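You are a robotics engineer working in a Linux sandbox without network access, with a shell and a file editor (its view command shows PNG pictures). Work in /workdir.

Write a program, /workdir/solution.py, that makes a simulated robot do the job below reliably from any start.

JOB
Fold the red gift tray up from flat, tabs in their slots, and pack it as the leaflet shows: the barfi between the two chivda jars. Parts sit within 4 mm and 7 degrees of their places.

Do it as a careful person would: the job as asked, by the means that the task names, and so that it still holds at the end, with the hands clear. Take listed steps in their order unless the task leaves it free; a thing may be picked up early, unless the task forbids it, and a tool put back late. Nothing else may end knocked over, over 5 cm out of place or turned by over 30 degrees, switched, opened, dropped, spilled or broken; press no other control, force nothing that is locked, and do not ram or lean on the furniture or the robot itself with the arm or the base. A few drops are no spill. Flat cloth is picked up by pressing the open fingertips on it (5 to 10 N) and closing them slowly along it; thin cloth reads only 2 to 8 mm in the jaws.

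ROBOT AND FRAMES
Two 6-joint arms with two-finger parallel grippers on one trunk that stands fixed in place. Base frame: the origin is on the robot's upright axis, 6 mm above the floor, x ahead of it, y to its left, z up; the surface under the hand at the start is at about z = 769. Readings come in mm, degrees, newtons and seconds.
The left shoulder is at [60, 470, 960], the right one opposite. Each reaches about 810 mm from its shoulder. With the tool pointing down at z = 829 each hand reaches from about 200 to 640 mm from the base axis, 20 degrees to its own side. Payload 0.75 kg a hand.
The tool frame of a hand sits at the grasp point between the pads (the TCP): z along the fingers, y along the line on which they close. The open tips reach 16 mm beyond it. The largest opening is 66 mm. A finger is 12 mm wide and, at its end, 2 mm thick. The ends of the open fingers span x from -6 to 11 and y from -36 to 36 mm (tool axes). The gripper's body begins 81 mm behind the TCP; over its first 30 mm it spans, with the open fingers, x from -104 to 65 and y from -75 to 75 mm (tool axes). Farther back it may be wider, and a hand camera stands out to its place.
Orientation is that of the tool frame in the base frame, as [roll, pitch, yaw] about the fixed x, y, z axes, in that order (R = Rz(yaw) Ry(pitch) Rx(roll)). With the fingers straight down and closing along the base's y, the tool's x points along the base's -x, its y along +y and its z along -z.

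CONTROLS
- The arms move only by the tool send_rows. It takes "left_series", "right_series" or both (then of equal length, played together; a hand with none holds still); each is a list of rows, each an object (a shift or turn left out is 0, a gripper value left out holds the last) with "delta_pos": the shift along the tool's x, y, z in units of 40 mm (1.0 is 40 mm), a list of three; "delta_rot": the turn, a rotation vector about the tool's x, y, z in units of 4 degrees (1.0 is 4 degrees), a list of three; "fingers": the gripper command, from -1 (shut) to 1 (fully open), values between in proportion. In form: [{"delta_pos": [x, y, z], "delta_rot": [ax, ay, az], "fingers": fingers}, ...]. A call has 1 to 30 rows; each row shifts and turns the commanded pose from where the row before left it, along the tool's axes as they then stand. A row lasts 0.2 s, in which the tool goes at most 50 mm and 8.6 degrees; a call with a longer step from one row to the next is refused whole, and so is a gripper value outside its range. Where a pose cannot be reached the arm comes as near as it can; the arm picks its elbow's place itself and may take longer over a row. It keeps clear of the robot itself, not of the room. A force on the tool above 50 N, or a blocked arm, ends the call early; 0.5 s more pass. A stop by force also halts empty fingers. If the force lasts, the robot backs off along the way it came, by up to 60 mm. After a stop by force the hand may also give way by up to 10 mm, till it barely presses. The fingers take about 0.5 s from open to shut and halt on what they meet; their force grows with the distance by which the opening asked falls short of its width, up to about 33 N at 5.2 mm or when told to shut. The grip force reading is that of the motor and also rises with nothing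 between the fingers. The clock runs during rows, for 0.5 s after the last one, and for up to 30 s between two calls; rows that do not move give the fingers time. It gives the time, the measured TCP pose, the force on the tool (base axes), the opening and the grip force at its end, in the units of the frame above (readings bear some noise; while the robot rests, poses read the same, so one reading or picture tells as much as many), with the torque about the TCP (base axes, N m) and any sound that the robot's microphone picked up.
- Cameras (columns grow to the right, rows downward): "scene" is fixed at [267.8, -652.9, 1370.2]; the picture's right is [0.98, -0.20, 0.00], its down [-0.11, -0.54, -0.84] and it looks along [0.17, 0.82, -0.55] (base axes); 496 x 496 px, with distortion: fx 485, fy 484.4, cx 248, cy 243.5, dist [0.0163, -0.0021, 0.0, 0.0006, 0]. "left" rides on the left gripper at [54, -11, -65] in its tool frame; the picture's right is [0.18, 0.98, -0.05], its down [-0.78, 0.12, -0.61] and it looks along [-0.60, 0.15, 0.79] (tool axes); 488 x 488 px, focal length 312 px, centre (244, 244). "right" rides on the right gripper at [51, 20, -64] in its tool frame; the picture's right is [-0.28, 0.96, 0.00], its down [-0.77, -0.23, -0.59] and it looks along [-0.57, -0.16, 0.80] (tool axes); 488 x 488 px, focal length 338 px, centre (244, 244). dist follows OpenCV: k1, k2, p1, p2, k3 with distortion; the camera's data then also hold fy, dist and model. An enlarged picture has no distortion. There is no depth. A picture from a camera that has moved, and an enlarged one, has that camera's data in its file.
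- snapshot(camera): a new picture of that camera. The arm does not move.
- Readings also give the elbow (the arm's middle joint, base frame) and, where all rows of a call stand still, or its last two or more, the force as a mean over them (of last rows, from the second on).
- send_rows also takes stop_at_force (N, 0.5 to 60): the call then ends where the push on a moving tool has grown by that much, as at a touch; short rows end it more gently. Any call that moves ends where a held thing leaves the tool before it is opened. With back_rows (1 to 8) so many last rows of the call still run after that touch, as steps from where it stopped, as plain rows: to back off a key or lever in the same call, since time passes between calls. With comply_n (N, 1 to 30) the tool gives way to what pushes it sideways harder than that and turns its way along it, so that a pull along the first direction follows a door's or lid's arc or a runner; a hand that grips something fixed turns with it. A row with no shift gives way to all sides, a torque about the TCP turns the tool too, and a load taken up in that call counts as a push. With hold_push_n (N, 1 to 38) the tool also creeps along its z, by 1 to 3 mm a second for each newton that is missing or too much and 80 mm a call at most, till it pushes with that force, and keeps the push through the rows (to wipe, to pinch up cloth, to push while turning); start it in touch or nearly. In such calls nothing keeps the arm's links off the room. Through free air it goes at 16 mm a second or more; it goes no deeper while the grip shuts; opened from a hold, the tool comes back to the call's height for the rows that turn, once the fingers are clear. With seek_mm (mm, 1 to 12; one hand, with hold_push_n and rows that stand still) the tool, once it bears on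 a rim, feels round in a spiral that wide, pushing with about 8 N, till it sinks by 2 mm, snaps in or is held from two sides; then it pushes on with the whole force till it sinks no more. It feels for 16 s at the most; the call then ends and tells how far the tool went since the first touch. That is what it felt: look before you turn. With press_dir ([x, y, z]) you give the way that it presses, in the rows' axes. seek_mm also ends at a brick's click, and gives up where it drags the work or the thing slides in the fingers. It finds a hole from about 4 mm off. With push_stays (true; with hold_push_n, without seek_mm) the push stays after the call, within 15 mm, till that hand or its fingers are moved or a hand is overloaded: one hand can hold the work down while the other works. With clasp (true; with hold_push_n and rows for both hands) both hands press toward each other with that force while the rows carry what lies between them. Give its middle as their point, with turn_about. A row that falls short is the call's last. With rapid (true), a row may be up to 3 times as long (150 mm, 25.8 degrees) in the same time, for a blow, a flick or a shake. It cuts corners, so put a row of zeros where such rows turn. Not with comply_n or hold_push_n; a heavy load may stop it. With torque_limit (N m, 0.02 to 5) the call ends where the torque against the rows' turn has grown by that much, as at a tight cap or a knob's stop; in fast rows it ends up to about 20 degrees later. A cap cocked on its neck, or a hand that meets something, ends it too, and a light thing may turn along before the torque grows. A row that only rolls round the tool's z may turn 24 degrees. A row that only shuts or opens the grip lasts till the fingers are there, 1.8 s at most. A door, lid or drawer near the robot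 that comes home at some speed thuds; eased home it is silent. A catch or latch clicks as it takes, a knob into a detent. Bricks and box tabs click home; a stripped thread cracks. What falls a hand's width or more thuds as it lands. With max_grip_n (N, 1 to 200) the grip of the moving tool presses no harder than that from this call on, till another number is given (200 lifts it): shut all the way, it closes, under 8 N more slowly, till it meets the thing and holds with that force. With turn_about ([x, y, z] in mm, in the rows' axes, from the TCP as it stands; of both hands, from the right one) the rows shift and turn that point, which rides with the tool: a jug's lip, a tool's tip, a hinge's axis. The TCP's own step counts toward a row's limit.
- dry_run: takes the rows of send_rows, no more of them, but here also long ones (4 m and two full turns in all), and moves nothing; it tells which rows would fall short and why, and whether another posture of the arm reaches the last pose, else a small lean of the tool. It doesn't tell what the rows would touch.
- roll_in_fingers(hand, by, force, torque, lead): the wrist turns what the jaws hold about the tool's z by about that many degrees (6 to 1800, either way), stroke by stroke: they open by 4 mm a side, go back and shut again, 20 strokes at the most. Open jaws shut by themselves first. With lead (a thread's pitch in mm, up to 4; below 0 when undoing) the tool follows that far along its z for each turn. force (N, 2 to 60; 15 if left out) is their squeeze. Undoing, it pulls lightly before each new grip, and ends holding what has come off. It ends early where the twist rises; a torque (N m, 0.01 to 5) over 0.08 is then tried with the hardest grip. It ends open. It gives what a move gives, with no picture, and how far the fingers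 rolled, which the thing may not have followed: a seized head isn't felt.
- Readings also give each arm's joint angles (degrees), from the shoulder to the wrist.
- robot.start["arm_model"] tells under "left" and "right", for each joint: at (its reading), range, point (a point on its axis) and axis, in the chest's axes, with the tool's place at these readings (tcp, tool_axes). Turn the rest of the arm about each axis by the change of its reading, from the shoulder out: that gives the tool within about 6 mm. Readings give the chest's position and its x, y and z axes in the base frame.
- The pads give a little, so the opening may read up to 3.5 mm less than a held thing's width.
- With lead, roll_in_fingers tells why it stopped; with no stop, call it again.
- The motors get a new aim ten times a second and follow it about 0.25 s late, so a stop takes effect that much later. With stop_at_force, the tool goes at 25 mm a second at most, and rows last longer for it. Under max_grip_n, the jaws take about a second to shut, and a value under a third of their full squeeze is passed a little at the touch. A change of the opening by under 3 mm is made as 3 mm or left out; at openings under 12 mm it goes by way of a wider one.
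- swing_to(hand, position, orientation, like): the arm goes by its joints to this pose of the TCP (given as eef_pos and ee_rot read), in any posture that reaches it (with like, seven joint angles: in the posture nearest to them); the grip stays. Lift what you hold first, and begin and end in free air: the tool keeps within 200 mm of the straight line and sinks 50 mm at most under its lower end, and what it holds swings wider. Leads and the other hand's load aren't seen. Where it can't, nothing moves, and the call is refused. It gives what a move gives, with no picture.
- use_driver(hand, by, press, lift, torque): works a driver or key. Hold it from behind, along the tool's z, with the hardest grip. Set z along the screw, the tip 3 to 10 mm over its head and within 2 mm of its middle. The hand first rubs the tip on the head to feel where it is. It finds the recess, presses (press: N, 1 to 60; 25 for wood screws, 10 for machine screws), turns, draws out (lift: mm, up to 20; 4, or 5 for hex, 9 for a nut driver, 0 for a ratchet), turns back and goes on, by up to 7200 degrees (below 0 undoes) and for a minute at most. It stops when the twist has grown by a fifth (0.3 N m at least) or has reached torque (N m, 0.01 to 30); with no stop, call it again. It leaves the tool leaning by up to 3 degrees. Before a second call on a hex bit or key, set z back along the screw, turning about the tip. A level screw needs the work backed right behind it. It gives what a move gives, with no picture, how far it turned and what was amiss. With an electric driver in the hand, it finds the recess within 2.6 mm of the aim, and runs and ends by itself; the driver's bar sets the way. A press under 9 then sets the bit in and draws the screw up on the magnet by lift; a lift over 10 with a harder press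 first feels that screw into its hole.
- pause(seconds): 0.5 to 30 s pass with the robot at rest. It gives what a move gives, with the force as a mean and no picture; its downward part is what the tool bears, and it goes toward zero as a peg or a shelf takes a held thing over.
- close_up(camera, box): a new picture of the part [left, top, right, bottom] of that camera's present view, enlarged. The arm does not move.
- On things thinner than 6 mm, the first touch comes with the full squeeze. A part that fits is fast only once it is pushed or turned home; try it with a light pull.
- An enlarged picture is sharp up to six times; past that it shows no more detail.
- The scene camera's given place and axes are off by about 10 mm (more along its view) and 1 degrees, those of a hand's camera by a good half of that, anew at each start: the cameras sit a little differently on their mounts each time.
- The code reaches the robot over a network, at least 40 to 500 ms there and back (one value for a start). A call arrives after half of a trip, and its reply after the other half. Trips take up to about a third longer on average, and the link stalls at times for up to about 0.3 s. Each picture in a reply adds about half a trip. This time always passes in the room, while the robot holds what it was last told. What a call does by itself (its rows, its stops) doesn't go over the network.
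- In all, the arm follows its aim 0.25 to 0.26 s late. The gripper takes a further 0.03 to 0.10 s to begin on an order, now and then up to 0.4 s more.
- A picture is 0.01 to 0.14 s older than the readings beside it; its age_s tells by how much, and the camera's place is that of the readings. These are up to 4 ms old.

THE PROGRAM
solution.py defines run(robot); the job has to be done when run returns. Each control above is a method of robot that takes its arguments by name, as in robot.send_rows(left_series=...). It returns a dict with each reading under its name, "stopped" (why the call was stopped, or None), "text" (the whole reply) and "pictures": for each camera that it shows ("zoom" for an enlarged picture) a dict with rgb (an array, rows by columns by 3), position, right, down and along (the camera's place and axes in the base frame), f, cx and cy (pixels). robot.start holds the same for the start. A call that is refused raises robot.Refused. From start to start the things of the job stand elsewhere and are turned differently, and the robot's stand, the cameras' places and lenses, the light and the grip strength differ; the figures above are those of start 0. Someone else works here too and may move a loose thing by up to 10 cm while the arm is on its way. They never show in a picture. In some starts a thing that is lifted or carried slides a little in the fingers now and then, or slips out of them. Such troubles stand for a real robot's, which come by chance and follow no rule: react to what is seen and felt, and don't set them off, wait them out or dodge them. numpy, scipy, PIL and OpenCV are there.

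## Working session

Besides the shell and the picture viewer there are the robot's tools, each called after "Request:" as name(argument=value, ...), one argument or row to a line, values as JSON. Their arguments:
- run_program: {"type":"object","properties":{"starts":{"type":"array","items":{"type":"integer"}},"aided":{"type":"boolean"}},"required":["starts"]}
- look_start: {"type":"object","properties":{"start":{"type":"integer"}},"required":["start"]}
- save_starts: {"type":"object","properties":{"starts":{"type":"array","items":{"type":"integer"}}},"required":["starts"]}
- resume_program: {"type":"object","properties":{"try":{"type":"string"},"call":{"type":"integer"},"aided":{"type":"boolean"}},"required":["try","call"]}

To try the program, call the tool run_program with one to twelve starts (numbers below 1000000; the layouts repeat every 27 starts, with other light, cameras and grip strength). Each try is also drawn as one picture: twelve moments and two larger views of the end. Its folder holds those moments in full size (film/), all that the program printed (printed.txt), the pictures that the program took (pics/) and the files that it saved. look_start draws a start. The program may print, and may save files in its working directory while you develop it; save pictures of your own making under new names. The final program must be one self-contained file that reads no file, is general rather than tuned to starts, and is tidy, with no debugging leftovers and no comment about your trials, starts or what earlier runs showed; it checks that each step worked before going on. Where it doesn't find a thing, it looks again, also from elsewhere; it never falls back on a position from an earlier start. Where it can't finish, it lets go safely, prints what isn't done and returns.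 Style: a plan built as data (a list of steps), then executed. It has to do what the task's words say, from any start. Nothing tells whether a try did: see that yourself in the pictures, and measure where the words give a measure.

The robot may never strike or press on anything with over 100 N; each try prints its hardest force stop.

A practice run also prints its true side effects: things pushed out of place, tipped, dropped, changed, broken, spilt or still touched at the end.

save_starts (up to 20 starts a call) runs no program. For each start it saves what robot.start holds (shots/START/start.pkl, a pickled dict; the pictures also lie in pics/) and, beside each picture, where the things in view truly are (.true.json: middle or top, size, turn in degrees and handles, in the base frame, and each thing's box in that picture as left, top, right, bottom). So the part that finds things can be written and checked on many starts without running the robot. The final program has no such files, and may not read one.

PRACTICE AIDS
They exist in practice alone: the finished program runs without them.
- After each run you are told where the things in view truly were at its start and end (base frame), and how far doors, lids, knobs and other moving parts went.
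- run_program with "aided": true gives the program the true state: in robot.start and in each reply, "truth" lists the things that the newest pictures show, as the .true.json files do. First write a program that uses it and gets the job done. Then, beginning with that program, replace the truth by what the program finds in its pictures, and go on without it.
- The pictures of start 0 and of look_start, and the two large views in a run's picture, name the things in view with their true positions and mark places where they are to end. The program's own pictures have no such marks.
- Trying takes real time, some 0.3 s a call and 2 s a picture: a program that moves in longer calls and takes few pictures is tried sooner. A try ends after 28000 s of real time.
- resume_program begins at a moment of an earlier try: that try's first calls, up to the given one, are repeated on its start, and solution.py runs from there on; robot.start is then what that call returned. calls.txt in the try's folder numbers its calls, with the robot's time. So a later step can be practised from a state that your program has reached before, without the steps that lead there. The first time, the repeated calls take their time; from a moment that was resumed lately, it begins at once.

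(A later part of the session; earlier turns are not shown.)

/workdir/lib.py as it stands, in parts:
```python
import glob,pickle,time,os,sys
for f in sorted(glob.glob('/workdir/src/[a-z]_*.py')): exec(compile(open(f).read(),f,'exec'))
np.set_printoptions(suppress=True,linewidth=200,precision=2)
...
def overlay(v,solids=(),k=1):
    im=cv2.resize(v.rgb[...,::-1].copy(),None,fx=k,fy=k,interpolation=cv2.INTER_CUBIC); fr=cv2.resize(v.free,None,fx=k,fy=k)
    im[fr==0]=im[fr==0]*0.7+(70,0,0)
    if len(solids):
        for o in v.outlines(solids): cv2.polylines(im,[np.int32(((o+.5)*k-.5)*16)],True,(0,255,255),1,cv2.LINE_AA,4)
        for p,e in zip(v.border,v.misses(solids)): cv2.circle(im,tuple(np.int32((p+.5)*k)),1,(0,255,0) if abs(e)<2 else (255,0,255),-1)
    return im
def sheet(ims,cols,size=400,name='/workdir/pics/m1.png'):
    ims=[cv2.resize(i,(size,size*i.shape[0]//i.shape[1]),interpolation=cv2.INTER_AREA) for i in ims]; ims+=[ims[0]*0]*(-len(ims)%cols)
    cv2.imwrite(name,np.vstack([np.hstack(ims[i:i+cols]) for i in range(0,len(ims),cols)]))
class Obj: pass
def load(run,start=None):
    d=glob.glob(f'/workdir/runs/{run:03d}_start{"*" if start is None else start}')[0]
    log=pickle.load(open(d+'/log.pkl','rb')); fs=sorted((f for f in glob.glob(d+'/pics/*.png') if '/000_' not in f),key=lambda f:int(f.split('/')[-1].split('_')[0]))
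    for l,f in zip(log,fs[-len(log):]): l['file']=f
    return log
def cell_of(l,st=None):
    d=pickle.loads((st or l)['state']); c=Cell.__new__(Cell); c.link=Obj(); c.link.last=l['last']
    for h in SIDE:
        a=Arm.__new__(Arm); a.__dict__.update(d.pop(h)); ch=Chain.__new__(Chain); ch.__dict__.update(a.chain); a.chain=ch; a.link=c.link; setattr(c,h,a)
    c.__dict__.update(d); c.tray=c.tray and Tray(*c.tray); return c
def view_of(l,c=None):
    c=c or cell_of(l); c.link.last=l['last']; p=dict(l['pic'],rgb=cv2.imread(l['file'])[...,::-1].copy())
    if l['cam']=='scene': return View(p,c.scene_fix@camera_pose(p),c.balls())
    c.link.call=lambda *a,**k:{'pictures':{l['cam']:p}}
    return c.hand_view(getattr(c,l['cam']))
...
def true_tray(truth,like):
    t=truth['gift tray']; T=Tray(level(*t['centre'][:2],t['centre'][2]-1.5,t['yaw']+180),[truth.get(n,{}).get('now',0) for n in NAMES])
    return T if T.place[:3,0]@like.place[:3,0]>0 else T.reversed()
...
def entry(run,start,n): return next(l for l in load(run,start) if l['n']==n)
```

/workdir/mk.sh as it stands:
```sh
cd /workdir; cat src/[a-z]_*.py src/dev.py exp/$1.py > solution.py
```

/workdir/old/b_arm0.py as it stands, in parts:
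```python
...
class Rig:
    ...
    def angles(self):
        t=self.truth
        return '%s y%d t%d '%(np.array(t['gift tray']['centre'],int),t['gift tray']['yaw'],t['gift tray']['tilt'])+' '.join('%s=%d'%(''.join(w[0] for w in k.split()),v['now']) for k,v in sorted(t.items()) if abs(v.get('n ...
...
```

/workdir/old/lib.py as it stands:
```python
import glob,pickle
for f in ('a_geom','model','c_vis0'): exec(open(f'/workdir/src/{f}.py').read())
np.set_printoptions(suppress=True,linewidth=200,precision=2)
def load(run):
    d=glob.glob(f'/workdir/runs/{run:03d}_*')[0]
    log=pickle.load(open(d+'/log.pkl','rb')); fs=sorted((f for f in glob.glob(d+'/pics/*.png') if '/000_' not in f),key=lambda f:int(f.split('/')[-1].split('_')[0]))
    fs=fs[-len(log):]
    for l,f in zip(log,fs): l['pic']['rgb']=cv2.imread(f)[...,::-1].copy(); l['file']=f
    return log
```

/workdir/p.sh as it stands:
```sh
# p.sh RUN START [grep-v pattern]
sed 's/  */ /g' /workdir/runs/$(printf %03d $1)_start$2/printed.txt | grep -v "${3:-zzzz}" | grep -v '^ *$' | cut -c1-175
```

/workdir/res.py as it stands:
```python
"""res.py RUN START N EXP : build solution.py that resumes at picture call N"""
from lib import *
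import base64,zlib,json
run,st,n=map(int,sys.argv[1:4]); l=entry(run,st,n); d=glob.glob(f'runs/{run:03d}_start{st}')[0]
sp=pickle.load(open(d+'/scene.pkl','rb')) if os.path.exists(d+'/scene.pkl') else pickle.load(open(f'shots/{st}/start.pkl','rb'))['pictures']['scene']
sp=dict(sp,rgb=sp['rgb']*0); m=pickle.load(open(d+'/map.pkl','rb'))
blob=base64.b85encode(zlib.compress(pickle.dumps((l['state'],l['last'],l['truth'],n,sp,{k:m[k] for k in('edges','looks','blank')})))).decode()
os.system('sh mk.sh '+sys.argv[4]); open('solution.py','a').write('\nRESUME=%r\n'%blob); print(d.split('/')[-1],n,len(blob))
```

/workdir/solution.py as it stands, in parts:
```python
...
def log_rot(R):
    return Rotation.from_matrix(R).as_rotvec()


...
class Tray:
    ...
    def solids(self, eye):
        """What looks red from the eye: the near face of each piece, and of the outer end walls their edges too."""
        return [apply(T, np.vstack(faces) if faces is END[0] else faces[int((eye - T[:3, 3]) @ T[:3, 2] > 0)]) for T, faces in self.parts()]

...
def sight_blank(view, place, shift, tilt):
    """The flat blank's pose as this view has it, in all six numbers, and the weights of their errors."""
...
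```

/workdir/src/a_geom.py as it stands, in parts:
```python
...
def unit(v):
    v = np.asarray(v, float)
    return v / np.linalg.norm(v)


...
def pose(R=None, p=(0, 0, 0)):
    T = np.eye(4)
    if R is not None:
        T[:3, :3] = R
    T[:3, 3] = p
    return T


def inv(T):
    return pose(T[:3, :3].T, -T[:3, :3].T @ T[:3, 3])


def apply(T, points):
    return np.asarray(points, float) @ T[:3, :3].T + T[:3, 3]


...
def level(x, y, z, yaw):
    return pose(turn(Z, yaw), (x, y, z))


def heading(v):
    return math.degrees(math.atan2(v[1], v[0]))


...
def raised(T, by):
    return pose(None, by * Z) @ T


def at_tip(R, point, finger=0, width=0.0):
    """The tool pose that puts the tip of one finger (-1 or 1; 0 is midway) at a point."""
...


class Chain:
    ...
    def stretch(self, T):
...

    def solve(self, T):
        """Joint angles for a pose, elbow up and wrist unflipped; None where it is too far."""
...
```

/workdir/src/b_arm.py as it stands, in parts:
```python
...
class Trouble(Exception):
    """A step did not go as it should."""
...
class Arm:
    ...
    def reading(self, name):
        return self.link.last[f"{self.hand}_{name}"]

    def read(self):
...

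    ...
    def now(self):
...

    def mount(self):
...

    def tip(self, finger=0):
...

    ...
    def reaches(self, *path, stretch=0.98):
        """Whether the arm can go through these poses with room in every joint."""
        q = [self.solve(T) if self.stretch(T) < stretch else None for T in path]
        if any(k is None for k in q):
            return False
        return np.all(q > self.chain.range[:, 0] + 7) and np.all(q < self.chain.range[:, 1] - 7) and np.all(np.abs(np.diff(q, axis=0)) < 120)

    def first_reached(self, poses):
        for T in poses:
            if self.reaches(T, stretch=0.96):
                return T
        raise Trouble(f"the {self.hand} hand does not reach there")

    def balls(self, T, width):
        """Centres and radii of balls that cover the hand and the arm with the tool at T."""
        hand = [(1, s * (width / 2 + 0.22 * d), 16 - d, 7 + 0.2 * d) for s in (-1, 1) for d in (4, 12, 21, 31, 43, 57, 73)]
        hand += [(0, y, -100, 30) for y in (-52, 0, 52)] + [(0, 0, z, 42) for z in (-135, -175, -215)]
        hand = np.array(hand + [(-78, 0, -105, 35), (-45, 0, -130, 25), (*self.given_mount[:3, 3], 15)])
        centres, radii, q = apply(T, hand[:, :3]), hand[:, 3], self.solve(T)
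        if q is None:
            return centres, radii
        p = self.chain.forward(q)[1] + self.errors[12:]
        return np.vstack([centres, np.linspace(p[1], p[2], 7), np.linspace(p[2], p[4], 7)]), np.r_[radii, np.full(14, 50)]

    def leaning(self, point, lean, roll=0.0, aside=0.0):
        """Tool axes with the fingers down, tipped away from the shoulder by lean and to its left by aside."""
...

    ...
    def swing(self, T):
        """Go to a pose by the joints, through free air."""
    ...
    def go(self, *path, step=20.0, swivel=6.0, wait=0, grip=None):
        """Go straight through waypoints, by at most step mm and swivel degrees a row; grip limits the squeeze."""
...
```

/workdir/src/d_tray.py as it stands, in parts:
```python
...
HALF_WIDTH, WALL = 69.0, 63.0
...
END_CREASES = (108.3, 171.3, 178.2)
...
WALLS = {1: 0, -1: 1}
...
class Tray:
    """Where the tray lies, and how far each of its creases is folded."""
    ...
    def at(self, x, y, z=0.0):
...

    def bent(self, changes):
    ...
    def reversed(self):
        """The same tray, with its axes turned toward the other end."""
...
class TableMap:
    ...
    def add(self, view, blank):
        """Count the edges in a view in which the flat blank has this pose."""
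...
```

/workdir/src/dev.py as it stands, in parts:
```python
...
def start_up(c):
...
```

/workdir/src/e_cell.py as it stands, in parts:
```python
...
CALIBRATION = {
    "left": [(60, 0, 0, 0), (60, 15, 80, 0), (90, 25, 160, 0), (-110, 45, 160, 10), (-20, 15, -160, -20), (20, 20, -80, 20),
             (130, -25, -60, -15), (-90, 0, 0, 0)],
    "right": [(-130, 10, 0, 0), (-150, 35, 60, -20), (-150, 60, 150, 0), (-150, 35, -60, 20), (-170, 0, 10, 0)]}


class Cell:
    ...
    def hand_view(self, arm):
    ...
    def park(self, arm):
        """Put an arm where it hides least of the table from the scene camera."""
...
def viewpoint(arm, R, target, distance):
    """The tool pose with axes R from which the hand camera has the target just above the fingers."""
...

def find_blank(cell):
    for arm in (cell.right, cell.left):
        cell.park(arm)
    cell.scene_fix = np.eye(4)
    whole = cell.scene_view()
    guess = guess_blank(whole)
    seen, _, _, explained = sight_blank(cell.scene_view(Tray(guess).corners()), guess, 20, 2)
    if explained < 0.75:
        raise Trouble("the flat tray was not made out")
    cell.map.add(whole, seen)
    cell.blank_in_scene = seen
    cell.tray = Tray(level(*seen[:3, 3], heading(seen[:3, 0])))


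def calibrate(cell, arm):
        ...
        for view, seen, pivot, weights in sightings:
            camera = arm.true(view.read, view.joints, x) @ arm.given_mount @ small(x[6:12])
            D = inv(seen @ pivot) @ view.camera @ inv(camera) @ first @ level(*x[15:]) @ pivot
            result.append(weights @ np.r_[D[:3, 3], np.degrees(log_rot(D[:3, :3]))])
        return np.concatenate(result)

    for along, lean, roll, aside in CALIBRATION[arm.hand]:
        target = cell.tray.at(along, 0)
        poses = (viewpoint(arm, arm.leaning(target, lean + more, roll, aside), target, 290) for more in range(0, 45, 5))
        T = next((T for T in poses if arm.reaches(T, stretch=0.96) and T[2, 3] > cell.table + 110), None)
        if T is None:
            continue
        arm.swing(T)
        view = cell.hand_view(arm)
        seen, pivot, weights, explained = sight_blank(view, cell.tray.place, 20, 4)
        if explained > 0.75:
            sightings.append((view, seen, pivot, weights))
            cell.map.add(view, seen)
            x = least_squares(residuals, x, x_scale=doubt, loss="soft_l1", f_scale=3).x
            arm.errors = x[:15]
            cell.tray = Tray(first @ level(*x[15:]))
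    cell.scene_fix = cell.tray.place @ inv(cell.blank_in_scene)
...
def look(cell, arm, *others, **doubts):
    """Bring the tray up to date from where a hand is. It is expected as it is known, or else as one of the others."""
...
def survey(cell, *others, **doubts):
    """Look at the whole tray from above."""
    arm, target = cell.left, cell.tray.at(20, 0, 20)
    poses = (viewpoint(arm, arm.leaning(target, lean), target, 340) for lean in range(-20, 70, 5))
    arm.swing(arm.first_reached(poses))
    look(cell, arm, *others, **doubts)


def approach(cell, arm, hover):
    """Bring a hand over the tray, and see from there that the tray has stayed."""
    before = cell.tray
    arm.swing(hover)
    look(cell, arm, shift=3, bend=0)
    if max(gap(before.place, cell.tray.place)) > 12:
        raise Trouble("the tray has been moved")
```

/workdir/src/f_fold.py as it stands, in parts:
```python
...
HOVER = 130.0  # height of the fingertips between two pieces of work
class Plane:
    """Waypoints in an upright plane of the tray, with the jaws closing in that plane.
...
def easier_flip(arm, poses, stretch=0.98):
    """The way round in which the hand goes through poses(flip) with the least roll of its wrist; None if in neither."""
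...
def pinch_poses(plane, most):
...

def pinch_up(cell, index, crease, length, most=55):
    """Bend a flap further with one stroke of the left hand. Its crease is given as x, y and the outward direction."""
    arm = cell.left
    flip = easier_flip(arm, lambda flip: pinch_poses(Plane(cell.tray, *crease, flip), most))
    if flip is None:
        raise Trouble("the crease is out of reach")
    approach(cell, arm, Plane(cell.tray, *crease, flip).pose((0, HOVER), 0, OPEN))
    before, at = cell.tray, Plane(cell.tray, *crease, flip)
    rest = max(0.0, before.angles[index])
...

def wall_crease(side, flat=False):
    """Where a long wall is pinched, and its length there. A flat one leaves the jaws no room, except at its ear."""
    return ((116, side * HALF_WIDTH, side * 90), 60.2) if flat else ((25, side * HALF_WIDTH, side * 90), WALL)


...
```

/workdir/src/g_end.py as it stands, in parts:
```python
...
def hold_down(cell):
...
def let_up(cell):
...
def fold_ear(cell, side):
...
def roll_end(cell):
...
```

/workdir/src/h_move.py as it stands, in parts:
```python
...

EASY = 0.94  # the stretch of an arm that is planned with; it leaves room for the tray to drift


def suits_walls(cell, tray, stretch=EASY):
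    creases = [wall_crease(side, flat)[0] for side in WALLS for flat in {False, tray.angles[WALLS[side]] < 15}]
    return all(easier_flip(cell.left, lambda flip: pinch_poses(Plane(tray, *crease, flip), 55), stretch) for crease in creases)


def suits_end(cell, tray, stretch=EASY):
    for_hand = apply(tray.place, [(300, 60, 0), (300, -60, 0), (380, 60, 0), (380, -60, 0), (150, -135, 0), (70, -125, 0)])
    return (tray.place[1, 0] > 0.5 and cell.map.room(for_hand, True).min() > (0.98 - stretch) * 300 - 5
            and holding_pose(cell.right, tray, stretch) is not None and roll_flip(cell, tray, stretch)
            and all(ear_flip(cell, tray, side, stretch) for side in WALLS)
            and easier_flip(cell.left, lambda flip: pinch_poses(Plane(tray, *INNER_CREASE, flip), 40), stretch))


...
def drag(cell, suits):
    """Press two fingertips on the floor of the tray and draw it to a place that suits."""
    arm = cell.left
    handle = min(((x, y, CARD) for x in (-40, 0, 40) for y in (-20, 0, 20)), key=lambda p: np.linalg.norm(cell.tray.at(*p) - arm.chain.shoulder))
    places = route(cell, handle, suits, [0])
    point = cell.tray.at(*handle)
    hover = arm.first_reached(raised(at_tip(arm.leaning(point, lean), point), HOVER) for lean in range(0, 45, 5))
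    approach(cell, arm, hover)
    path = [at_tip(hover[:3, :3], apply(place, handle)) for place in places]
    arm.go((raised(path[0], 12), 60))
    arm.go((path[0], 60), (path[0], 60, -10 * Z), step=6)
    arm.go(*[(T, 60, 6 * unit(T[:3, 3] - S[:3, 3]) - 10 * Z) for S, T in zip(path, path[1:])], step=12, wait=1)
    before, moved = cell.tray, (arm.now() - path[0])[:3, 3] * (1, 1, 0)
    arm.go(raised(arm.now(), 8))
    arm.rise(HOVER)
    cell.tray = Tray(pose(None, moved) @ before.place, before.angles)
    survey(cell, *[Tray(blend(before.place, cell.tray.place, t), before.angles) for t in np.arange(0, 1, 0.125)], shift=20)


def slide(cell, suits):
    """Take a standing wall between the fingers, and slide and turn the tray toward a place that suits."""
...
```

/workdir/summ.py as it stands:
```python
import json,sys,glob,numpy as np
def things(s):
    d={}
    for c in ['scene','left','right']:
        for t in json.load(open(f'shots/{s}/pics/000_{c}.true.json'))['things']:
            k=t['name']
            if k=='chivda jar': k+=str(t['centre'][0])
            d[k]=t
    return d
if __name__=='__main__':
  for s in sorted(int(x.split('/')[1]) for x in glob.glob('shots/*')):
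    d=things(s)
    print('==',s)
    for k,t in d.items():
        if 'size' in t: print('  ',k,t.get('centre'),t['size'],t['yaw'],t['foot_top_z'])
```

View /workdir/pics/m1.png

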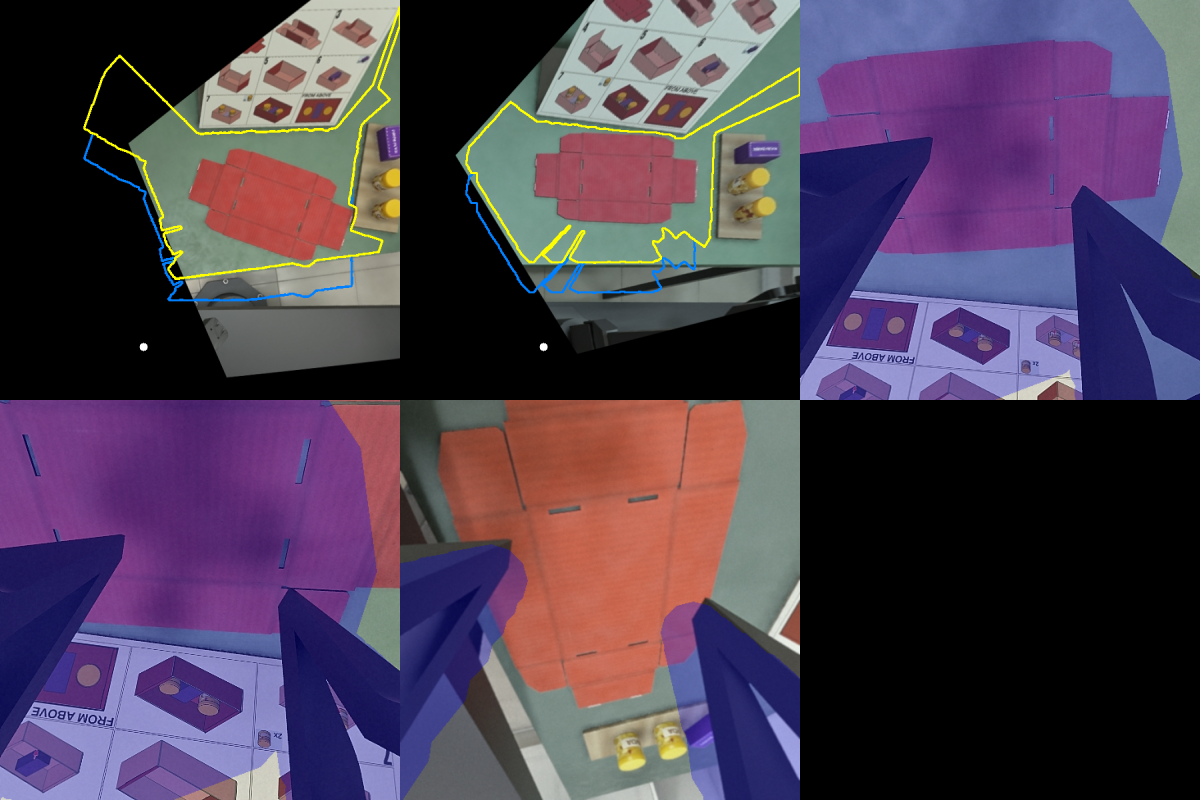

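```bash
cd /workdir; cat > ed.py <<'E'
def sub(f,a,b):
    f='/workdir/src/'+f+'.py'; s=open(f).read(); assert s.count(a)==1,(f,s.count(a),a); open(f,'w').write(s.replace(a,b))
def between(f,a,b,new):
    """replace from a up to (not including) b; b=None: to the end"""
    f='/workdir/src/'+f+'.py'; s=open(f).read(); i=s.index(a); j=s.index(b,i+1) if b else len(s); open(f,'w').write(s[:i]+new+s[j:])
E
python3 - <<'E'
from ed import *
sub('b_arm','(*self.given_mount[:3, 3], 15)','(*self.mount()[:3, 3], 15)')
between('b_arm','    def first_reached','    def balls','''    def swing_to_first(self, poses):
        """Swing to the first of these poses to which there is a way, and tell whether there was one."""
        for T in poses:
            if self.reaches(T, stretch=0.96):
                with contextlib.suppress(Trouble):
                    self.swing(T)
                    return True
        return False

''')
between('e_cell','        T = next((T for T in poses if arm.reaches','        view = cell.hand_view(arm)','''        if not arm.swing_to_first(T for T in poses if T[2, 3] > cell.table + 110):
            continue
''')
sub('e_cell','for more in range(0, 45, 5))','for more in (*range(0, 45, 5), -15, -30))')
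sub('e_cell','''    cell.park(arm)
    cell.residual''','''    for spot in TABLE_VIEWS[arm.hand]:
        if overlook(arm, cell.tray.at(*spot), 400):
            cell.map.add(cell.hand_view(arm), cell.tray.place)
    cell.park(arm)
    cell.residual''')
sub('e_cell','''(-170, 0, 10, 0)]}
''','''(-170, 0, 10, 0)]}
TABLE_VIEWS = {"left": [(0, 130), (280, 70), (450, -30)], "right": [(-230, 80)]}
''')
sub('e_cell','def find_blank(cell):','''def overlook(arm, target, distance):
    """Bring a hand's camera over a point, as steeply as the arm can; tell whether it got there."""
    return arm.swing_to_first(viewpoint(arm, arm.leaning(target, lean), target, distance) for lean in (*range(-20, 70, 5), -35, -50))


def find_blank(cell):''')
between('e_cell','    arm, target = cell.left, cell.tray.at(20, 0, 20)','def approach','''    if not overlook(cell.left, cell.tray.at(20, 0, 20), 340):
        raise Trouble("the tray is out of the left hand's sight")
    look(cell, cell.left, *others, **doubts)


''')
sub('h_move','''    hover = arm.first_reached(raised(at_tip(arm.leaning(point, lean), point), HOVER) for lean in range(0, 45, 5))
''','''    hovers = [raised(at_tip(arm.leaning(point, lean), point), HOVER) for lean in range(0, 45, 5)]
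    hover = next((T for T in hovers if arm.reaches(T)), hovers[-1])
''')
E
python3 - <<'E'
import sys; sys.path.insert(0,'/workdir')
from lib import *
c=cell_of(entry(38,16,8)); a=c.left
for along,lean,roll,aside in CALIBRATION['left']:
    t=c.tray.at(along,0); T=viewpoint(a,a.leaning(t,lean,roll,aside),t,290); print(T[:3,3],a.solve(T))
l=load(38,2)[-1]; c=cell_of(l)
for y in range(420,60,-30): print(y,''.join('#' if suits_walls(c,Tray(level(x,y,c.table,71))) else '.' for x in range(300,520,15)),''.join('#' if suits_walls(c,Tray(level(x,y,730,90))) else '.' for x in range(300,520,15)))
c.map=Obj(); c.map.room=lambda p,o=0:np.ones(3)*99
t=time.time()
for y in range(360,30,-30): print(y,*[''.join('#' if suits_end(c,Tray(level(x,y,z,h)).bent({9:e})) else '.' for x in range(280,520,20)) for z,h,e in((808,70,0),(808,90,0),(808,110,0),(730,70,0),(730,90,0),(730,110,0),(808,90,90),(730,90,90))])
print(time.time()-t)
E
cat > exp/e5.py <<'E'
def trial(c):
    arm=c.left; VERB[0]=0
    def where():
        c.hand_view(arm); return (c.W@true_tray(TRUTH,c.tray).place)
    R=arm.aim[:3,:3]
    for press,step,d,lead in ((10,12,(-50,40,0),6),(20,12,(-30,60,0),12),(20,5,(30,-60,0),12),(5,12,(-30,60,0),3),(10,25,(30,-60,0),0),(30,12,(-30,60,0),0)):
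        P=where(); T=at_tip(R,apply(P,(0,0,3))); S=pose(None,d)@T
        arm.go((raised(T,12),60)); arm.go((T,60),(T,60,-press*Z),step=6); p0=arm.tip(); P=where()
        arm.go((T,60,lead*unit(d)-press*Z),(S,60,lead*unit(d)-press*Z),step=step,wait=1); Q=where()
        print(press,step,'hand',arm.tip()-p0,'tray',(Q-P)[:3,3],heading((inv(P)@Q)[:3,0]),arm.reading('force'))
        arm.go(raised(arm.now(),12))
E
python3 res.py 38 21 32 e5
```

```text
[269.04 342.7  932.09] [ 31.34 -15.76 132.07  -0.    63.7    2.31]
[282.62 404.89 920.11] [ 12.71 -26.93 145.02   5.65  47.63 -99.61]
[289.54 398.64 932.57] [  13.73  -32.99  148.74    6.67   39.78 -174.34]
[251.65 238.94 906.77] [ 59.74 -19.95 156.1   89.13 -14.23 111.15]
[364.79 295.65 929.16] [ 16.38   0.26 119.56  28.92  57.33 123.43]
[197.03 229.5  889.34] [ 80.11  -5.15 136.52 -35.7   53.51 144.32]
[386.05 376.35 927.06] [ 9.75 18.72 95.48 10.72 92.76 48.16]
[283.9  208.53 932.09] [ 49.43   2.33 112.38  -0.    65.3    1.64]
420 ............... ...............
390 .........##.... ...............
360 ........###.... ...............
330 .......####.... ...............
300 ......#####.... ......##.......
270 ......####..... ......###......
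240 .....#####..... ....#######....
210 .....###....... ...#######.....
180 ....###........ #########......
150 ....##......... ########.......
120 ............... ######.........
90 ............... #####..........
360 ###......... #........... ............ ............ ............ ............ ............ ............
330 #######..... ####........ ............ ##.......... ............ ............ ............ ............
300 ########.... ######...... ............ ######...... ##.......... ............ ............ ............
270 ########.... ########.... ##.......... ########.... #####....... ............ ............ ............
240 ########.... ##########.. ###......... ########.... #######..... #........... ............ ............
210 #######..... ##########.. #####....... ########.... #########... ............ ###......... ##..........
180 #######..... ##########.. .#####...... ########.... ##########.. ............ #####....... #####.......
150 ######...... #########... ..######.... #######..... ##########.. ............ #######..... #######.....
120 #####....... #########... ..#######... ######...... ##########.. ......#..... #########... #########...
90 #####....... ########.... ..#######... ######...... #########... .......#.... ########.... #########...
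60 ###......... #######..... .....#####.. #####....... ########.... ......###... #######..... ########....
10.065837621688843
038_start21 32 39473
```

Request:
resume_program(
  try="038_start21",
  call=32,
  aided=true,
)

```text
start 21: the program ran to its end; ended at 99 s after 42 calls; force stops 0; side effects: the hand isn't clear of gift; picture: runs/039_start21/film.png
truly, at the start (base frame, mm): gift tray middle [555.0, 262.0, 796.0], turned -92.0 degrees; barfi pack middle [616.0, -127.0, 819.0], turned 91.0 degrees; chivda jar middle [443.0, -104.0, 829.0], turned -14.0 degrees; chivda jar middle [524.0, -87.0, 829.0], turned 118.0 degrees; gift tray right front ear middle [450.0, 130.0, 796.0], turned to 0.0 degrees (shut 90.0, open 0.0); gift tray front wall middle [454.0, 266.0, 796.0], turned to 0.0 degrees (shut 90.0, open 0.0); snack board middle [529.0, -108.0, 799.0], turned -92.0 degrees; gift tray right outer wall middle [549.0, 122.0, 796.0], turned to 0.0 degrees (shut 90.0, open 0.0); gift tray right wall top middle [548.0, 87.0, 796.0], turned to 0.0 degrees (shut 90.0, open 0.0); gift tray right inner wall middle [547.0, 53.0, 796.0], turned to 0.0 degrees (shut 90.0, open 0.0); gift tray left front ear middle [461.0, 402.0, 796.0], turned to 0.0 degrees (shut 90.0, open 0.0)
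truly, at the end (base frame, mm): gift tray middle [496.0, 329.0, 796.0], turned -95.0 degrees; barfi pack middle [616.0, -127.0, 819.0], turned 91.0 degrees; chivda jar middle [524.0, -87.0, 829.0], turned 118.0 degrees; gift tray back wall middle [596.0, 321.0, 796.0], turned to 0.0 degrees (shut 90.0, open 0.0); gift tray front wall middle [395.0, 337.0, 796.0], turned to 0.0 degrees (shut 90.0, open 0.0); gift tray right outer wall middle [485.0, 189.0, 796.0], turned to 0.0 degrees (shut 90.0, open 0.0); gift tray left outer wall middle [507.0, 468.0, 796.0], turned to 0.0 degrees (shut 90.0, open 0.0); gift tray right back ear middle [584.0, 185.0, 796.0], turned to 0.0 degrees (shut 90.0, open 0.0); gift tray right front ear middle [386.0, 201.0, 796.0], turned to 0.0 degrees (shut 90.0, open 0.0); gift tray left back ear middle [606.0, 457.0, 796.0], turned to 0.1 degrees (shut 90.0, open 0.0); gift tray right wall top middle [482.0, 155.0, 796.0], turned to -0.0 degrees (shut 90.0, open 0.0); gift tray left front ear middle [408.0, 472.0, 796.0], turned to 0.0 degrees (shut 90.0, open 0.0); gift tray left wall top middle [510.0, 503.0, 796.0], turned to -0.0 degrees (shut 90.0, open 0.0); gift tray right inner wall middle [479.0, 120.0, 796.0], turned to 0.0 degrees (shut 90.0, open 0.0); gift tray left inner wall middle [512.0, 537.0, 796.0], turned to -0.0 degrees (shut 90.0, open 0.0); gift tray leaflet middle [818.0, 267.0, 921.0], turned -97.0 degrees
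truly, parts that move: gift tray right front ear turns from 90 (shut) to 0 (open) degrees: 0 at the start, 0 to 0.1 on the way, 0 at the end; gift tray front wall turns from 90 (shut) to 0 (open) degrees: 0 at the start, 0 to 0 on the way, 0 at the end; gift tray right outer wall turns from 90 (shut) to 0 (open) degrees: 0 at the start, 0 to 0 on the way, 0 at the end; gift tray right wall top turns from 90 (shut) to 0 (open) degrees: 0 at the start, 0 to 0 on the way, -0 at the end; gift tray right inner wall turns from 90 (shut) to 0 (open) degrees: 0 at the start, 0 to 0 on the way, 0 at the end; gift tray left front ear turns from 90 (shut) to 0 (open) degrees: 0 at the start, 0 to 0.1 on the way, 0 at the end; gift tray left outer wall turns from 90 (shut) to 0 (open) degrees: 0 at the start, 0 to 0.1 on the way, 0 at the end; gift tray left wall top turns from 90 (shut) to 0 (open) degrees: 0 at the start, 0 to 0 on the way, -0 at the end
```

```bash
cd /workdir; sh p.sh 39 21
```

```text
10 12 hand [-52.07 42.61 0.17] tray [-38.77 30.3 0. ] -1.0000000000000004 [10.1, -6.4, 3.6]
20 12 hand [-30.23 72. 0.61] tray [-28.5 65.22 0. ] -0.9999999999999879 [9.5, -9.6, 11.8]
20 5 hand [ 31.04 -67.03 0.47] tray [ 29.53 -61.23 0. ] 9.745510303661684e-16 [-10.8, 11.9, 20.4]
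5 12 hand [-29.97 60.84 0.41] tray [-17.75 32.14 0. ] -0.9999999999999994 [8.9, -4.5, 1.0]
10 25 hand [ 33.92 -41. -0.08] tray [ 31.72 -36.25 0. ] 2.2371984873972544e-15 [-10.6, 10.4, 15.1]
30 12 hand [-33.91 37.59 0.33] tray [-30.74 34.24 0. ] 2.2371984873972544e-15 [8.9, -11.4, 15.1]
```

```bash
cd /workdir; python3 - <<'E'
from ed import *
between('f_fold','def pinch_up','    approach(cell','''def pinch_spot(cell, tray, creases, most, stretch=0.98):
    """The first of these places on a crease at which the left hand can pinch, and the way round; None if at none."""
    for crease in creases:
        flip = easier_flip(cell.left, lambda flip: pinch_poses(Plane(tray, *crease, flip), most), stretch)
        if flip:
            return crease, flip
    return None


def pinch_up(cell, index, length, creases, most):
    """Bend a flap further with one stroke of the left hand. A place on its crease is x, y and the outward direction."""
    arm, spot = cell.left, pinch_spot(cell, cell.tray, creases, most)
    if spot is None:
        raise Trouble("the crease is out of reach")
    crease, flip = spot
''')
between('f_fold','def wall_crease',None,'''def wall_pinch(tray, side):
    """A long wall's length, where it can be pinched, and how far. A flat one leaves the jaws room only at its ears."""
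    if tray.angles[WALLS[side]] < 15:
        return 60.2, [(x, side * HALF_WIDTH, side * 90) for x in (118, -118)], 50
    return WALL, [(x, side * HALF_WIDTH, side * 90) for x in (15, -40, 60, -85, 90)], 55


INNER_CREASE = [(END_CREASES[2], 0, 0)]
''')
between('h_move','    creases = [wall_crease','def suits_end','''    return all(pinch_spot(cell, tray, *wall_pinch(t, side)[1:], stretch) for side in WALLS for t in (tray, tray.bent({WALLS[side]: 45})))


''')
sub('h_move','easier_flip(cell.left, lambda flip: pinch_poses(Plane(tray, *INNER_CREASE, flip), 40), stretch))','pinch_spot(cell, tray, INNER_CREASE, 40, stretch))')
between('h_move','    path = [at_tip(hover','    arm.go(raised(arm.now(), 8))','''    path = [at_tip(hover[:3, :3], point + (apply(place, handle) - point) / FOLLOWS) for place in places]
    arm.go((raised(path[0], 12), 60))
    arm.go((path[0], 60), (path[0], 60, -22 * Z), step=6)
    arm.go(*[(T, 60, 5 * unit(T[:3, 3] - S[:3, 3]) - 22 * Z) for S, T in zip(path, path[1:])], step=12, wait=1)
    before, moved = cell.tray, FOLLOWS * (arm.now() - path[0])[:3, 3] * (1, 1, 0)
''')
sub('h_move','''for the tray to drift
''','''for the tray to drift
FOLLOWS = 0.92  # the share of their way that the tray goes with fingertips pressed on it
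''')
sub('b_arm','''        q = [self.solve(T) if self.stretch(T) < stretch else None for T in path]
        if any(k is None for k in q):
            return False
''','''        q = []
        for T in path:
            q.append(self.solve(T) if 1.2 - stretch < self.stretch(T) < stretch else None)
            if q[-1] is None:
                return False
''')
E
cat > exp/e6.py <<'E'
def walls(c):
    for side,goal in ((-1,52),(1,76),(-1,76)):
        for k in range(7):
            if c.tray.angles[WALLS[side]]>goal: break
            if not suits_walls(c,c.tray,0.975): print('DRAG'); drag(c,suits_walls); continue
            pinch_up(c,WALLS[side],*wall_pinch(c.tray,side))
def end(c):
    VERB[0]=1
    for k in range(6):
        if not suits_end(c,c.tray,0.975): print('SLIDE'); slide(c,suits_end)
        elif c.tray.angles[7:9].sum()<14: VERB[0]=0; pinch_up(c,8,61,INNER_CREASE,min(40,50-c.tray.angles[8])); VERB[0]=1
        else: break
    hold_down(c)
    for side in (1,-1): fold_ear(c,side)
    roll_end(c); let_up(c); survey(c)
def trial(c):
    start_up(c); VERB[0]=0
    walls(c); end(c)
    c.tray=c.tray.reversed(); end(c)
E
sh mk.sh e6; python3 - <<'E'
from lib import *
c=cell_of(load(38,2)[-1])
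for y in range(420,60,-30): print(y,*[''.join('#' if suits_walls(c,Tray(level(x,y,z,h))) else '.' for x in range(300,540,15)) for z,h in((808,71),(730,90),(780,115))])
E
```

```text
420 ##.####..#####.. ...#####..##.... ##########.###..
390 ...###..#####... .#######..##.... ##########..###.
360 ..##....####.... ########..###... ##########...###
330 .####..####..... ########..##.... ###########...##
300 ####..#####..... #########..#.... #############...
270 ####..####...... ########...##... ###############.
240 ####.#####...... #########..#.... ################
210 #########....... ########..##.... ################
180 ########........ ########..#..... ###############.
150 #######......... ########........ ###############.
120 ######.......... ########........ ##############..
90 #..#............ ########........ #############...
```

Request:
run_program(
  starts=[2,16],
  aided=true,
)

```text
start 2: the program ran to its end; ended at 80 s after 56 calls; force stops 0; side effects: gift left back ear is still touched; gift left side is still touched; picture: runs/040_start2/film.png
truly, at the start (base frame, mm): gift tray middle [487.0, 83.0, 810.0], turned -110.0 degrees; barfi pack middle [656.0, -256.0, 835.0], turned 7.0 degrees; chivda jar middle [461.0, -238.0, 844.0], turned -94.0 degrees; chivda jar middle [546.0, -239.0, 844.0], turned -97.0 degrees; gift tray right front ear middle [348.0, -12.0, 810.0], turned to 0.0 degrees (shut 90.0, open 0.0); gift tray front wall middle [392.0, 117.0, 810.0], turned to 0.0 degrees (shut 90.0, open 0.0); gift tray right outer wall middle [440.0, -49.0, 810.0], turned to 0.0 degrees (shut 90.0, open 0.0); gift tray right wall top middle [428.0, -82.0, 810.0], turned to 0.0 degrees (shut 90.0, open 0.0); gift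 tray right inner wall middle [417.0, -114.0, 810.0], turned to 0.0 degrees (shut 90.0, open 0.0); snack board middle [562.0, -249.0, 813.0], turned -99.0 degrees; gift tray left front ear middle [439.0, 244.0, 810.0], turned to 0.0 degrees (shut 90.0, open 0.0); gift tray right back ear middle [535.0, -79.0, 810.0], turned to 0.0 degrees (shut 90.0, open 0.0); gift tray back wall middle [582.0, 49.0, 810.0], turned to 0.0 degrees (shut 90.0, open 0.0); gift tray left outer wall middle [534.0, 215.0, 810.0], turned to 0.0 degrees (shut 90.0, open 0.0); gift tray left wall top middle [546.0, 248.0, 810.0], turned to 0.0 degrees (shut 90.0, open 0.0); gift tray left back ear middle [626.0, 178.0, 810.0], turned to 0.0 degrees (shut 90.0, open 0.0)
truly, at the end (base frame, mm): gift tray middle [401.0, 188.0, 813.0], turned -108.0 degrees; barfi pack middle [656.0, -256.0, 835.0], turned 7.0 degrees; chivda jar middle [461.0, -238.0, 844.0], turned -94.0 degrees; chivda jar middle [546.0, -239.0, 844.0], turned -97.0 degrees; gift tray left back ear middle [525.0, 291.0, 834.0], turned to 9.7 degrees (shut 90.0, open 0.0); gift tray left outer wall middle [443.0, 321.0, 810.0], turned to 1.8 degrees (shut 90.0, open 0.0); gift tray left wall top middle [454.0, 354.0, 810.0], turned to 0.0 degrees (shut 90.0, open 0.0); gift tray left inner wall middle [464.0, 387.0, 810.0], turned to 0.0 degrees (shut 90.0, open 0.0); gift tray back wall middle [488.0, 161.0, 835.0], turned to 44.4 degrees (shut 90.0, open 0.0); gift tray left front ear middle [347.0, 347.0, 810.0], turned to 1.7 degrees (shut 90.0, open 0.0); gift tray front wall middle [305.0, 218.0, 813.0], turned to 0.0 degrees (shut 90.0, open 0.0); gift tray right back ear middle [446.0, 31.0, 838.0], turned to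 0.0 degrees (shut 90.0, open 0.0); gift tray right outer wall middle [358.0, 54.0, 817.0], turned to 0.0 degrees (shut 90.0, open 0.0); gift tray right wall top middle [348.0, 21.0, 818.0], turned to -0.0 degrees (shut 90.0, open 0.0); gift tray right front ear middle [265.0, 88.0, 817.0], turned to 0.0 degrees (shut 90.0, open 0.0); gift tray right inner wall middle [337.0, -12.0, 819.0], turned to -0.0 degrees (shut 90.0, open 0.0)
truly, parts that move: gift tray right front ear turns from 90 (shut) to 0 (open) degrees: 0 at the start, 0 to 0 on the way, 0 at the end; gift tray front wall turns from 90 (shut) to 0 (open) degrees: 0 at the start, 0 to 0 on the way, 0 at the end; gift tray right outer wall turns from 90 (shut) to 0 (open) degrees: 0 at the start, 0 to 0 on the way, 0 at the end; gift tray right wall top turns from 90 (shut) to 0 (open) degrees: 0 at the start, 0 to 0 on the way, -0 at the end; gift tray right inner wall turns from 90 (shut) to 0 (open) degrees: 0 at the start, 0 to 0 on the way, -0 at the end; gift tray left front ear turns from 90 (shut) to 0 (open) degrees: 0 at the start, 0 to 1.7 on the way, 1.7 at the end; gift tray right back ear turns from 90 (shut) to 0 (open) degrees: 0 at the start, 0 to 0 on the way, 0 at the end; gift tray back wall turns from 90 (shut) to 0 (open) degrees: 0 at the start, 0 to 44.7 on the way, 44.4 at the end

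start 16: the program ran to its end; ended at 186 s after 117 calls; force stops 0; side effects: none; picture: runs/040_start16/film.png
truly, at the start (base frame, mm): gift tray middle [325.0, 264.0, 731.0], turned -87.0 degrees; barfi pack middle [534.0, -114.0, 755.0], turned -124.0 degrees; chivda jar middle [362.0, -111.0, 765.0], turned 133.0 degrees; chivda jar middle [442.0, -100.0, 765.0], turned 131.0 degrees; gift tray right outer wall middle [333.0, 125.0, 731.0], turned to 0.0 degrees (shut 90.0, open 0.0); gift tray right wall top middle [335.0, 90.0, 731.0], turned to 0.0 degrees (shut 90.0, open 0.0); snack board middle [443.0, -111.0, 735.0], turned -85.0 degrees; gift tray right front ear middle [234.0, 123.0, 731.0], turned to 0.0 degrees (shut 90.0, open 0.0); gift tray right inner wall middle [337.0, 55.0, 731.0], turned to 0.0 degrees (shut 90.0, open 0.0); gift tray right back ear middle [432.0, 134.0, 731.0], turned to 0.0 degrees (shut 90.0, open 0.0); gift tray front wall middle [224.0, 258.0, 731.0], turned to 0.0 degrees (shut 90.0, open 0.0); gift tray back wall middle [425.0, 270.0, 731.0], turned to 0.0 degrees (shut 90.0, open 0.0); gift tray left outer wall middle [317.0, 404.0, 731.0], turned to 0.0 degrees (shut 90.0, open 0.0); gift tray left front ear middle [218.0, 394.0, 731.0], turned to 0.0 degrees (shut 90.0, open 0.0); gift tray left back ear middle [416.0, 406.0, 731.0], turned to 0.0 degrees (shut 90.0, open 0.0); gift tray left wall top middle [315.0, 439.0, 731.0], turned to 0.0 degrees (shut 90.0, open 0.0)
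truly, at the end (base frame, mm): gift tray middle [242.0, 277.0, 731.0], turned -81.0 degrees; barfi pack middle [534.0, -114.0, 755.0], turned -124.0 degrees; chivda jar middle [362.0, -111.0, 765.0], turned 133.0 degrees; chivda jar middle [442.0, -100.0, 765.0], turned 131.0 degrees; gift tray back wall middle [341.0, 293.0, 731.0], turned to 0.0 degrees (shut 90.0, open 0.0); gift tray front wall middle [143.0, 260.0, 731.0], turned to -0.0 degrees (shut 90.0, open 0.0); gift tray right outer wall middle [265.0, 139.0, 731.0], turned to 0.0 degrees (shut 90.0, open 0.0); gift tray left outer wall middle [219.0, 415.0, 731.0], turned to -0.0 degrees (shut 90.0, open 0.0); gift tray right back ear middle [362.0, 159.0, 731.0], turned to -0.0 degrees (shut 90.0, open 0.0); gift tray left back ear middle [318.0, 427.0, 731.0], turned to 0.1 degrees (shut 90.0, open 0.0); gift tray right wall top middle [270.0, 104.0, 731.0], turned to 0.0 degrees (shut 90.0, open 0.0); gift tray right front ear middle [166.0, 126.0, 731.0], turned to 0.0 degrees (shut 90.0, open 0.0); gift tray left wall top middle [213.0, 449.0, 731.0], turned to 0.1 degrees (shut 90.0, open 0.0); gift tray left front ear middle [122.0, 395.0, 731.0], turned to 0.0 degrees (shut 90.0, open 0.0); gift tray right inner wall middle [276.0, 70.0, 731.0], turned to 0.0 degrees (shut 90.0, open 0.0); gift tray left inner wall middle [208.0, 483.0, 731.0], turned to -0.0 degrees (shut 90.0, open 0.0)
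truly, parts that move: gift tray right outer wall turns from 90 (shut) to 0 (open) degrees: 0 at the start, 0 to 0 on the way, 0 at the end; gift tray right wall top turns from 90 (shut) to 0 (open) degrees: 0 at the start, 0 to 0 on the way, 0 at the end; gift tray right front ear turns from 90 (shut) to 0 (open) degrees: 0 at the start, 0 to 0 on the way, 0 at the end; gift tray right inner wall turns from 90 (shut) to 0 (open) degrees: 0 at the start, 0 to 0 on the way, 0 at the end; gift tray right back ear turns from 90 (shut) to 0 (open) degrees: 0 at the start, 0 to 0.5 on the way, -0 at the end; gift tray front wall turns from 90 (shut) to 0 (open) degrees: 0 at the start, 0 to 0 on the way, -0 at the end; gift tray back wall turns from 90 (shut) to 0 (open) degrees: 0 at the start, -0.1 to 0.1 on the way, 0 at the end; gift tray left outer wall turns from 90 (shut) to 0 (open) degrees: 0 at the start, 0 to 0 on the way, -0 at the end
```

```bash
cd /workdir; for s in 2 16; do sh p.sh 40 $s glance; done
```

```text
left 0.0 0.1 0.1 -2.2 1.0 -0.1 3.1 6.8 -2.2 -0.1 -0.5 -0.4 0.0 -0.0 0.0 (np.float64(0.571085281491621), 8)
right 2.6 -0.1 0.0 -4.7 -1.5 0.4 1.2 -2.0 -10.9 0.5 0.0 -0.1 1.8 4.8 -0.9 (np.float64(1.642694720855518), 5)
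#40 t50 cal at 486 90 71 | 0 0 0 0 0 0 0 0 0 0 0 0 | ex 0.00 || err 0.0 0.0 0.0 0.0 | 0 0 0 0 0 0 0 0 0 0 0 0
DRAG
FAIL Trouble('the left hand was stopped: left hand out of reach, approached as far as the arm can') [('trial', 1252), ('walls', 1240), ('pinch_up', 911), ('_shown', 1203), ('g
left 0.0 -0.0 -0.6 1.2 -0.8 -0.9 -1.7 5.9 -11.9 -0.3 0.1 0.1 -0.0 -0.0 -0.0 (np.float64(7.266117554759757), 7)
right -1.7 -0.5 -0.2 1.2 0.6 4.7 5.4 -1.7 -1.7 0.3 0.2 0.3 -10.6 5.3 6.8 (np.float64(0.6117657966852312), 4)
#40 t53 cal at 330 263 92 | 0 0 0 0 0 0 0 0 0 0 0 0 | ex 0.00 || err 0.0 0.0 0.0 -0.0 | 0 0 0 0 0 0 0 0 0 0 0 0
#51 t73 look l at 320 263 95 | 0 1 -2 -1 1 2 -1 0 1 0 0 0 | ex 0.99 || err -0.4 -1.6 0.0 -0.2 | 0 0 0 0 0 0 0 0 0 0 0 0
#62 t92 look l at 306 259 98 | -1 2 -1 -1 1 2 -1 0 1 0 0 0 | ex 0.94 || err -0.7 -0.9 0.0 0.1 | 0 0 0 0 0 0 0 0 0 0 0 0
#73 t111 look l at 294 262 98 | -2 1 -2 -1 2 2 -1 0 2 1 0 0 | ex 0.78 || err -1.0 -0.4 0.0 0.1 | 0 0 0 0 0 0 0 0 0 0 0 0
#84 t130 look l at 283 265 99 | 0 1 -3 -1 1 2 -1 0 1 3 0 0 | ex 0.68 || err -1.9 -0.4 0.0 -0.6 | 0 0 0 0 0 0 0 0 0 0 0 0
#95 t148 look l at 272 267 99 | -26 0 3 1 18 1 0 0 1 1 0 0 | ex 0.67 || err -2.9 -0.8 0.0 0.5 | 0 0 0 0 0 0 0 0 0 0 0 0
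#106 t168 look l at 260 271 98 | -48 1 3 -1 19 2 0 0 -1 1 0 0 | ex 0.66 || err -2.0 0.2 0.0 0.1 | 0 0 0 0 0 0 0 0 0 0 0 0
#117 t186 look l at 262 275 98 | -48 23 3 -1 19 2 0 0 -1 1 0 0 | ex 0.51 || err -4.0 -14.0 0.0 0.2 | 0 0 0 0 0 0 0 0 0 0 0 0
FAIL Trouble('the tray is not as expected') [('trial', 1252), ('walls', 1240), ('pinch_up', 914), ('survey', 794), ('look', 1199), ('look', 786)]
```

```bash
cd /workdir; sed -n 911p solution.py; tail -8 runs/040_start2/calls.txt; cat > t9.py <<'E'
from lib import *
ims=[]
for r,s,cam in ((40,16,'left'),(40,2,'right')):
  for l in [l for l in load(r,s) if l['cam']==cam][:8 if cam=='left' else 5]:
    c=cell_of(l); v=view_of(l); seen,pv,w,ex=sight_blank(v,c.tray.place,20,4); D=inv(c.tray.place)@seen
    print(l['n'],'%.2f'%ex,D[:3,3],np.degrees(log_rot(D[:3,:3])),v.joints,len(v.border)); ims.append(overlay(v,Tray(seen).solids(v.camera[:3,3])))
ims.append(cv2.imread(sorted(glob.glob('runs/040_start2/film/*'))[-1])); ims[-1]=cv2.resize(ims[-1],(488,488))
sheet(ims,5,280)
E
python3 t9.py
```

```text
    arm.go(at(pin, lean, OPEN, 20), wait=2)
49 64.7 s snapshot
50 69.7 s swing_to
51 69.8 s snapshot
52 71.8 s send_rows
53 73.2 s send_rows
54 74.6 s send_rows
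55 79.5 s send_rows
56 80.3 s send_rows
6 0.75 [34.01 -4.06  0.97] [ 0.13 -1.53  0.12] [ 35.3 -13.5 131.    0.1  62.9   2.7] 252
8 0.88 [29.29 -5.1  -0.59] [ 1.11 -1.25 -0.01] [ 17.8 -25.3 144.4   5.7  46.3 -98. ] 238
10 0.85 [-4.01  1.31 -0.38] [ 0.18 -0.25  0.12] [  17.5  -11.3  126.9    0.3   56.1 -166.2] 251
12 0.97 [-1.3  -3.22  1.38] [ 0.04 -0.28  0.08] [ 60.  -19.  154.4 -88.5  16.  -71.8] 293
14 0.99 [ 0.13 -1.63 -0.59] [0.03 0.21 0.08] [ 17.7   1.1 117.8  27.3  59.  125.4] 218
16 0.87 [  8.45 -11.69   6.1 ] [ 5.87  1.82 -3.82] [ 79.9  -4.2 135.6 -37.9  54.4 144.5] 207
18 0.90 [ 1.43  1.28 -1.22] [-0.26 -0.33  0.01] [10.4 19.1 94.3  9.8 94.7 50.2] 154
20 0.98 [ 1.98  1.21 -1.17] [-1.2   0.06  0.41] [ 49.3   3.3 110.7  -1.5  67.3   3. ] 143
29 0.98 [ -7.74  -9.15 -10.64] [ 4.25 -0.19 -3.2 ] [52.5 15.2 85.9 -0.8 68.8  3.9] 241
31 0.98 [-11.87  -7.04  -0.6 ] [ 0.11  0.97 -0.63] [ 71.5  24.2  85.1 -25.7  63.8  93.9] 229
33 0.97 [-3.3  -8.4  -0.79] [-1.07  0.17 -1.05] [ 48.   -3.6 134.7  12.4  -8.8 144.3] 201
35 0.89 [ 2.2   3.05 -2.92] [0.3  0.5  0.11] [ 21.1  15.4  98.6  35.3  59.5 -96.1] 209
37 0.98 [-1.41 -0.03 -0.43] [-0.41  0.29  0.12] [48.6 23.5 70.5  5.2 87.6 13.6] 229
```

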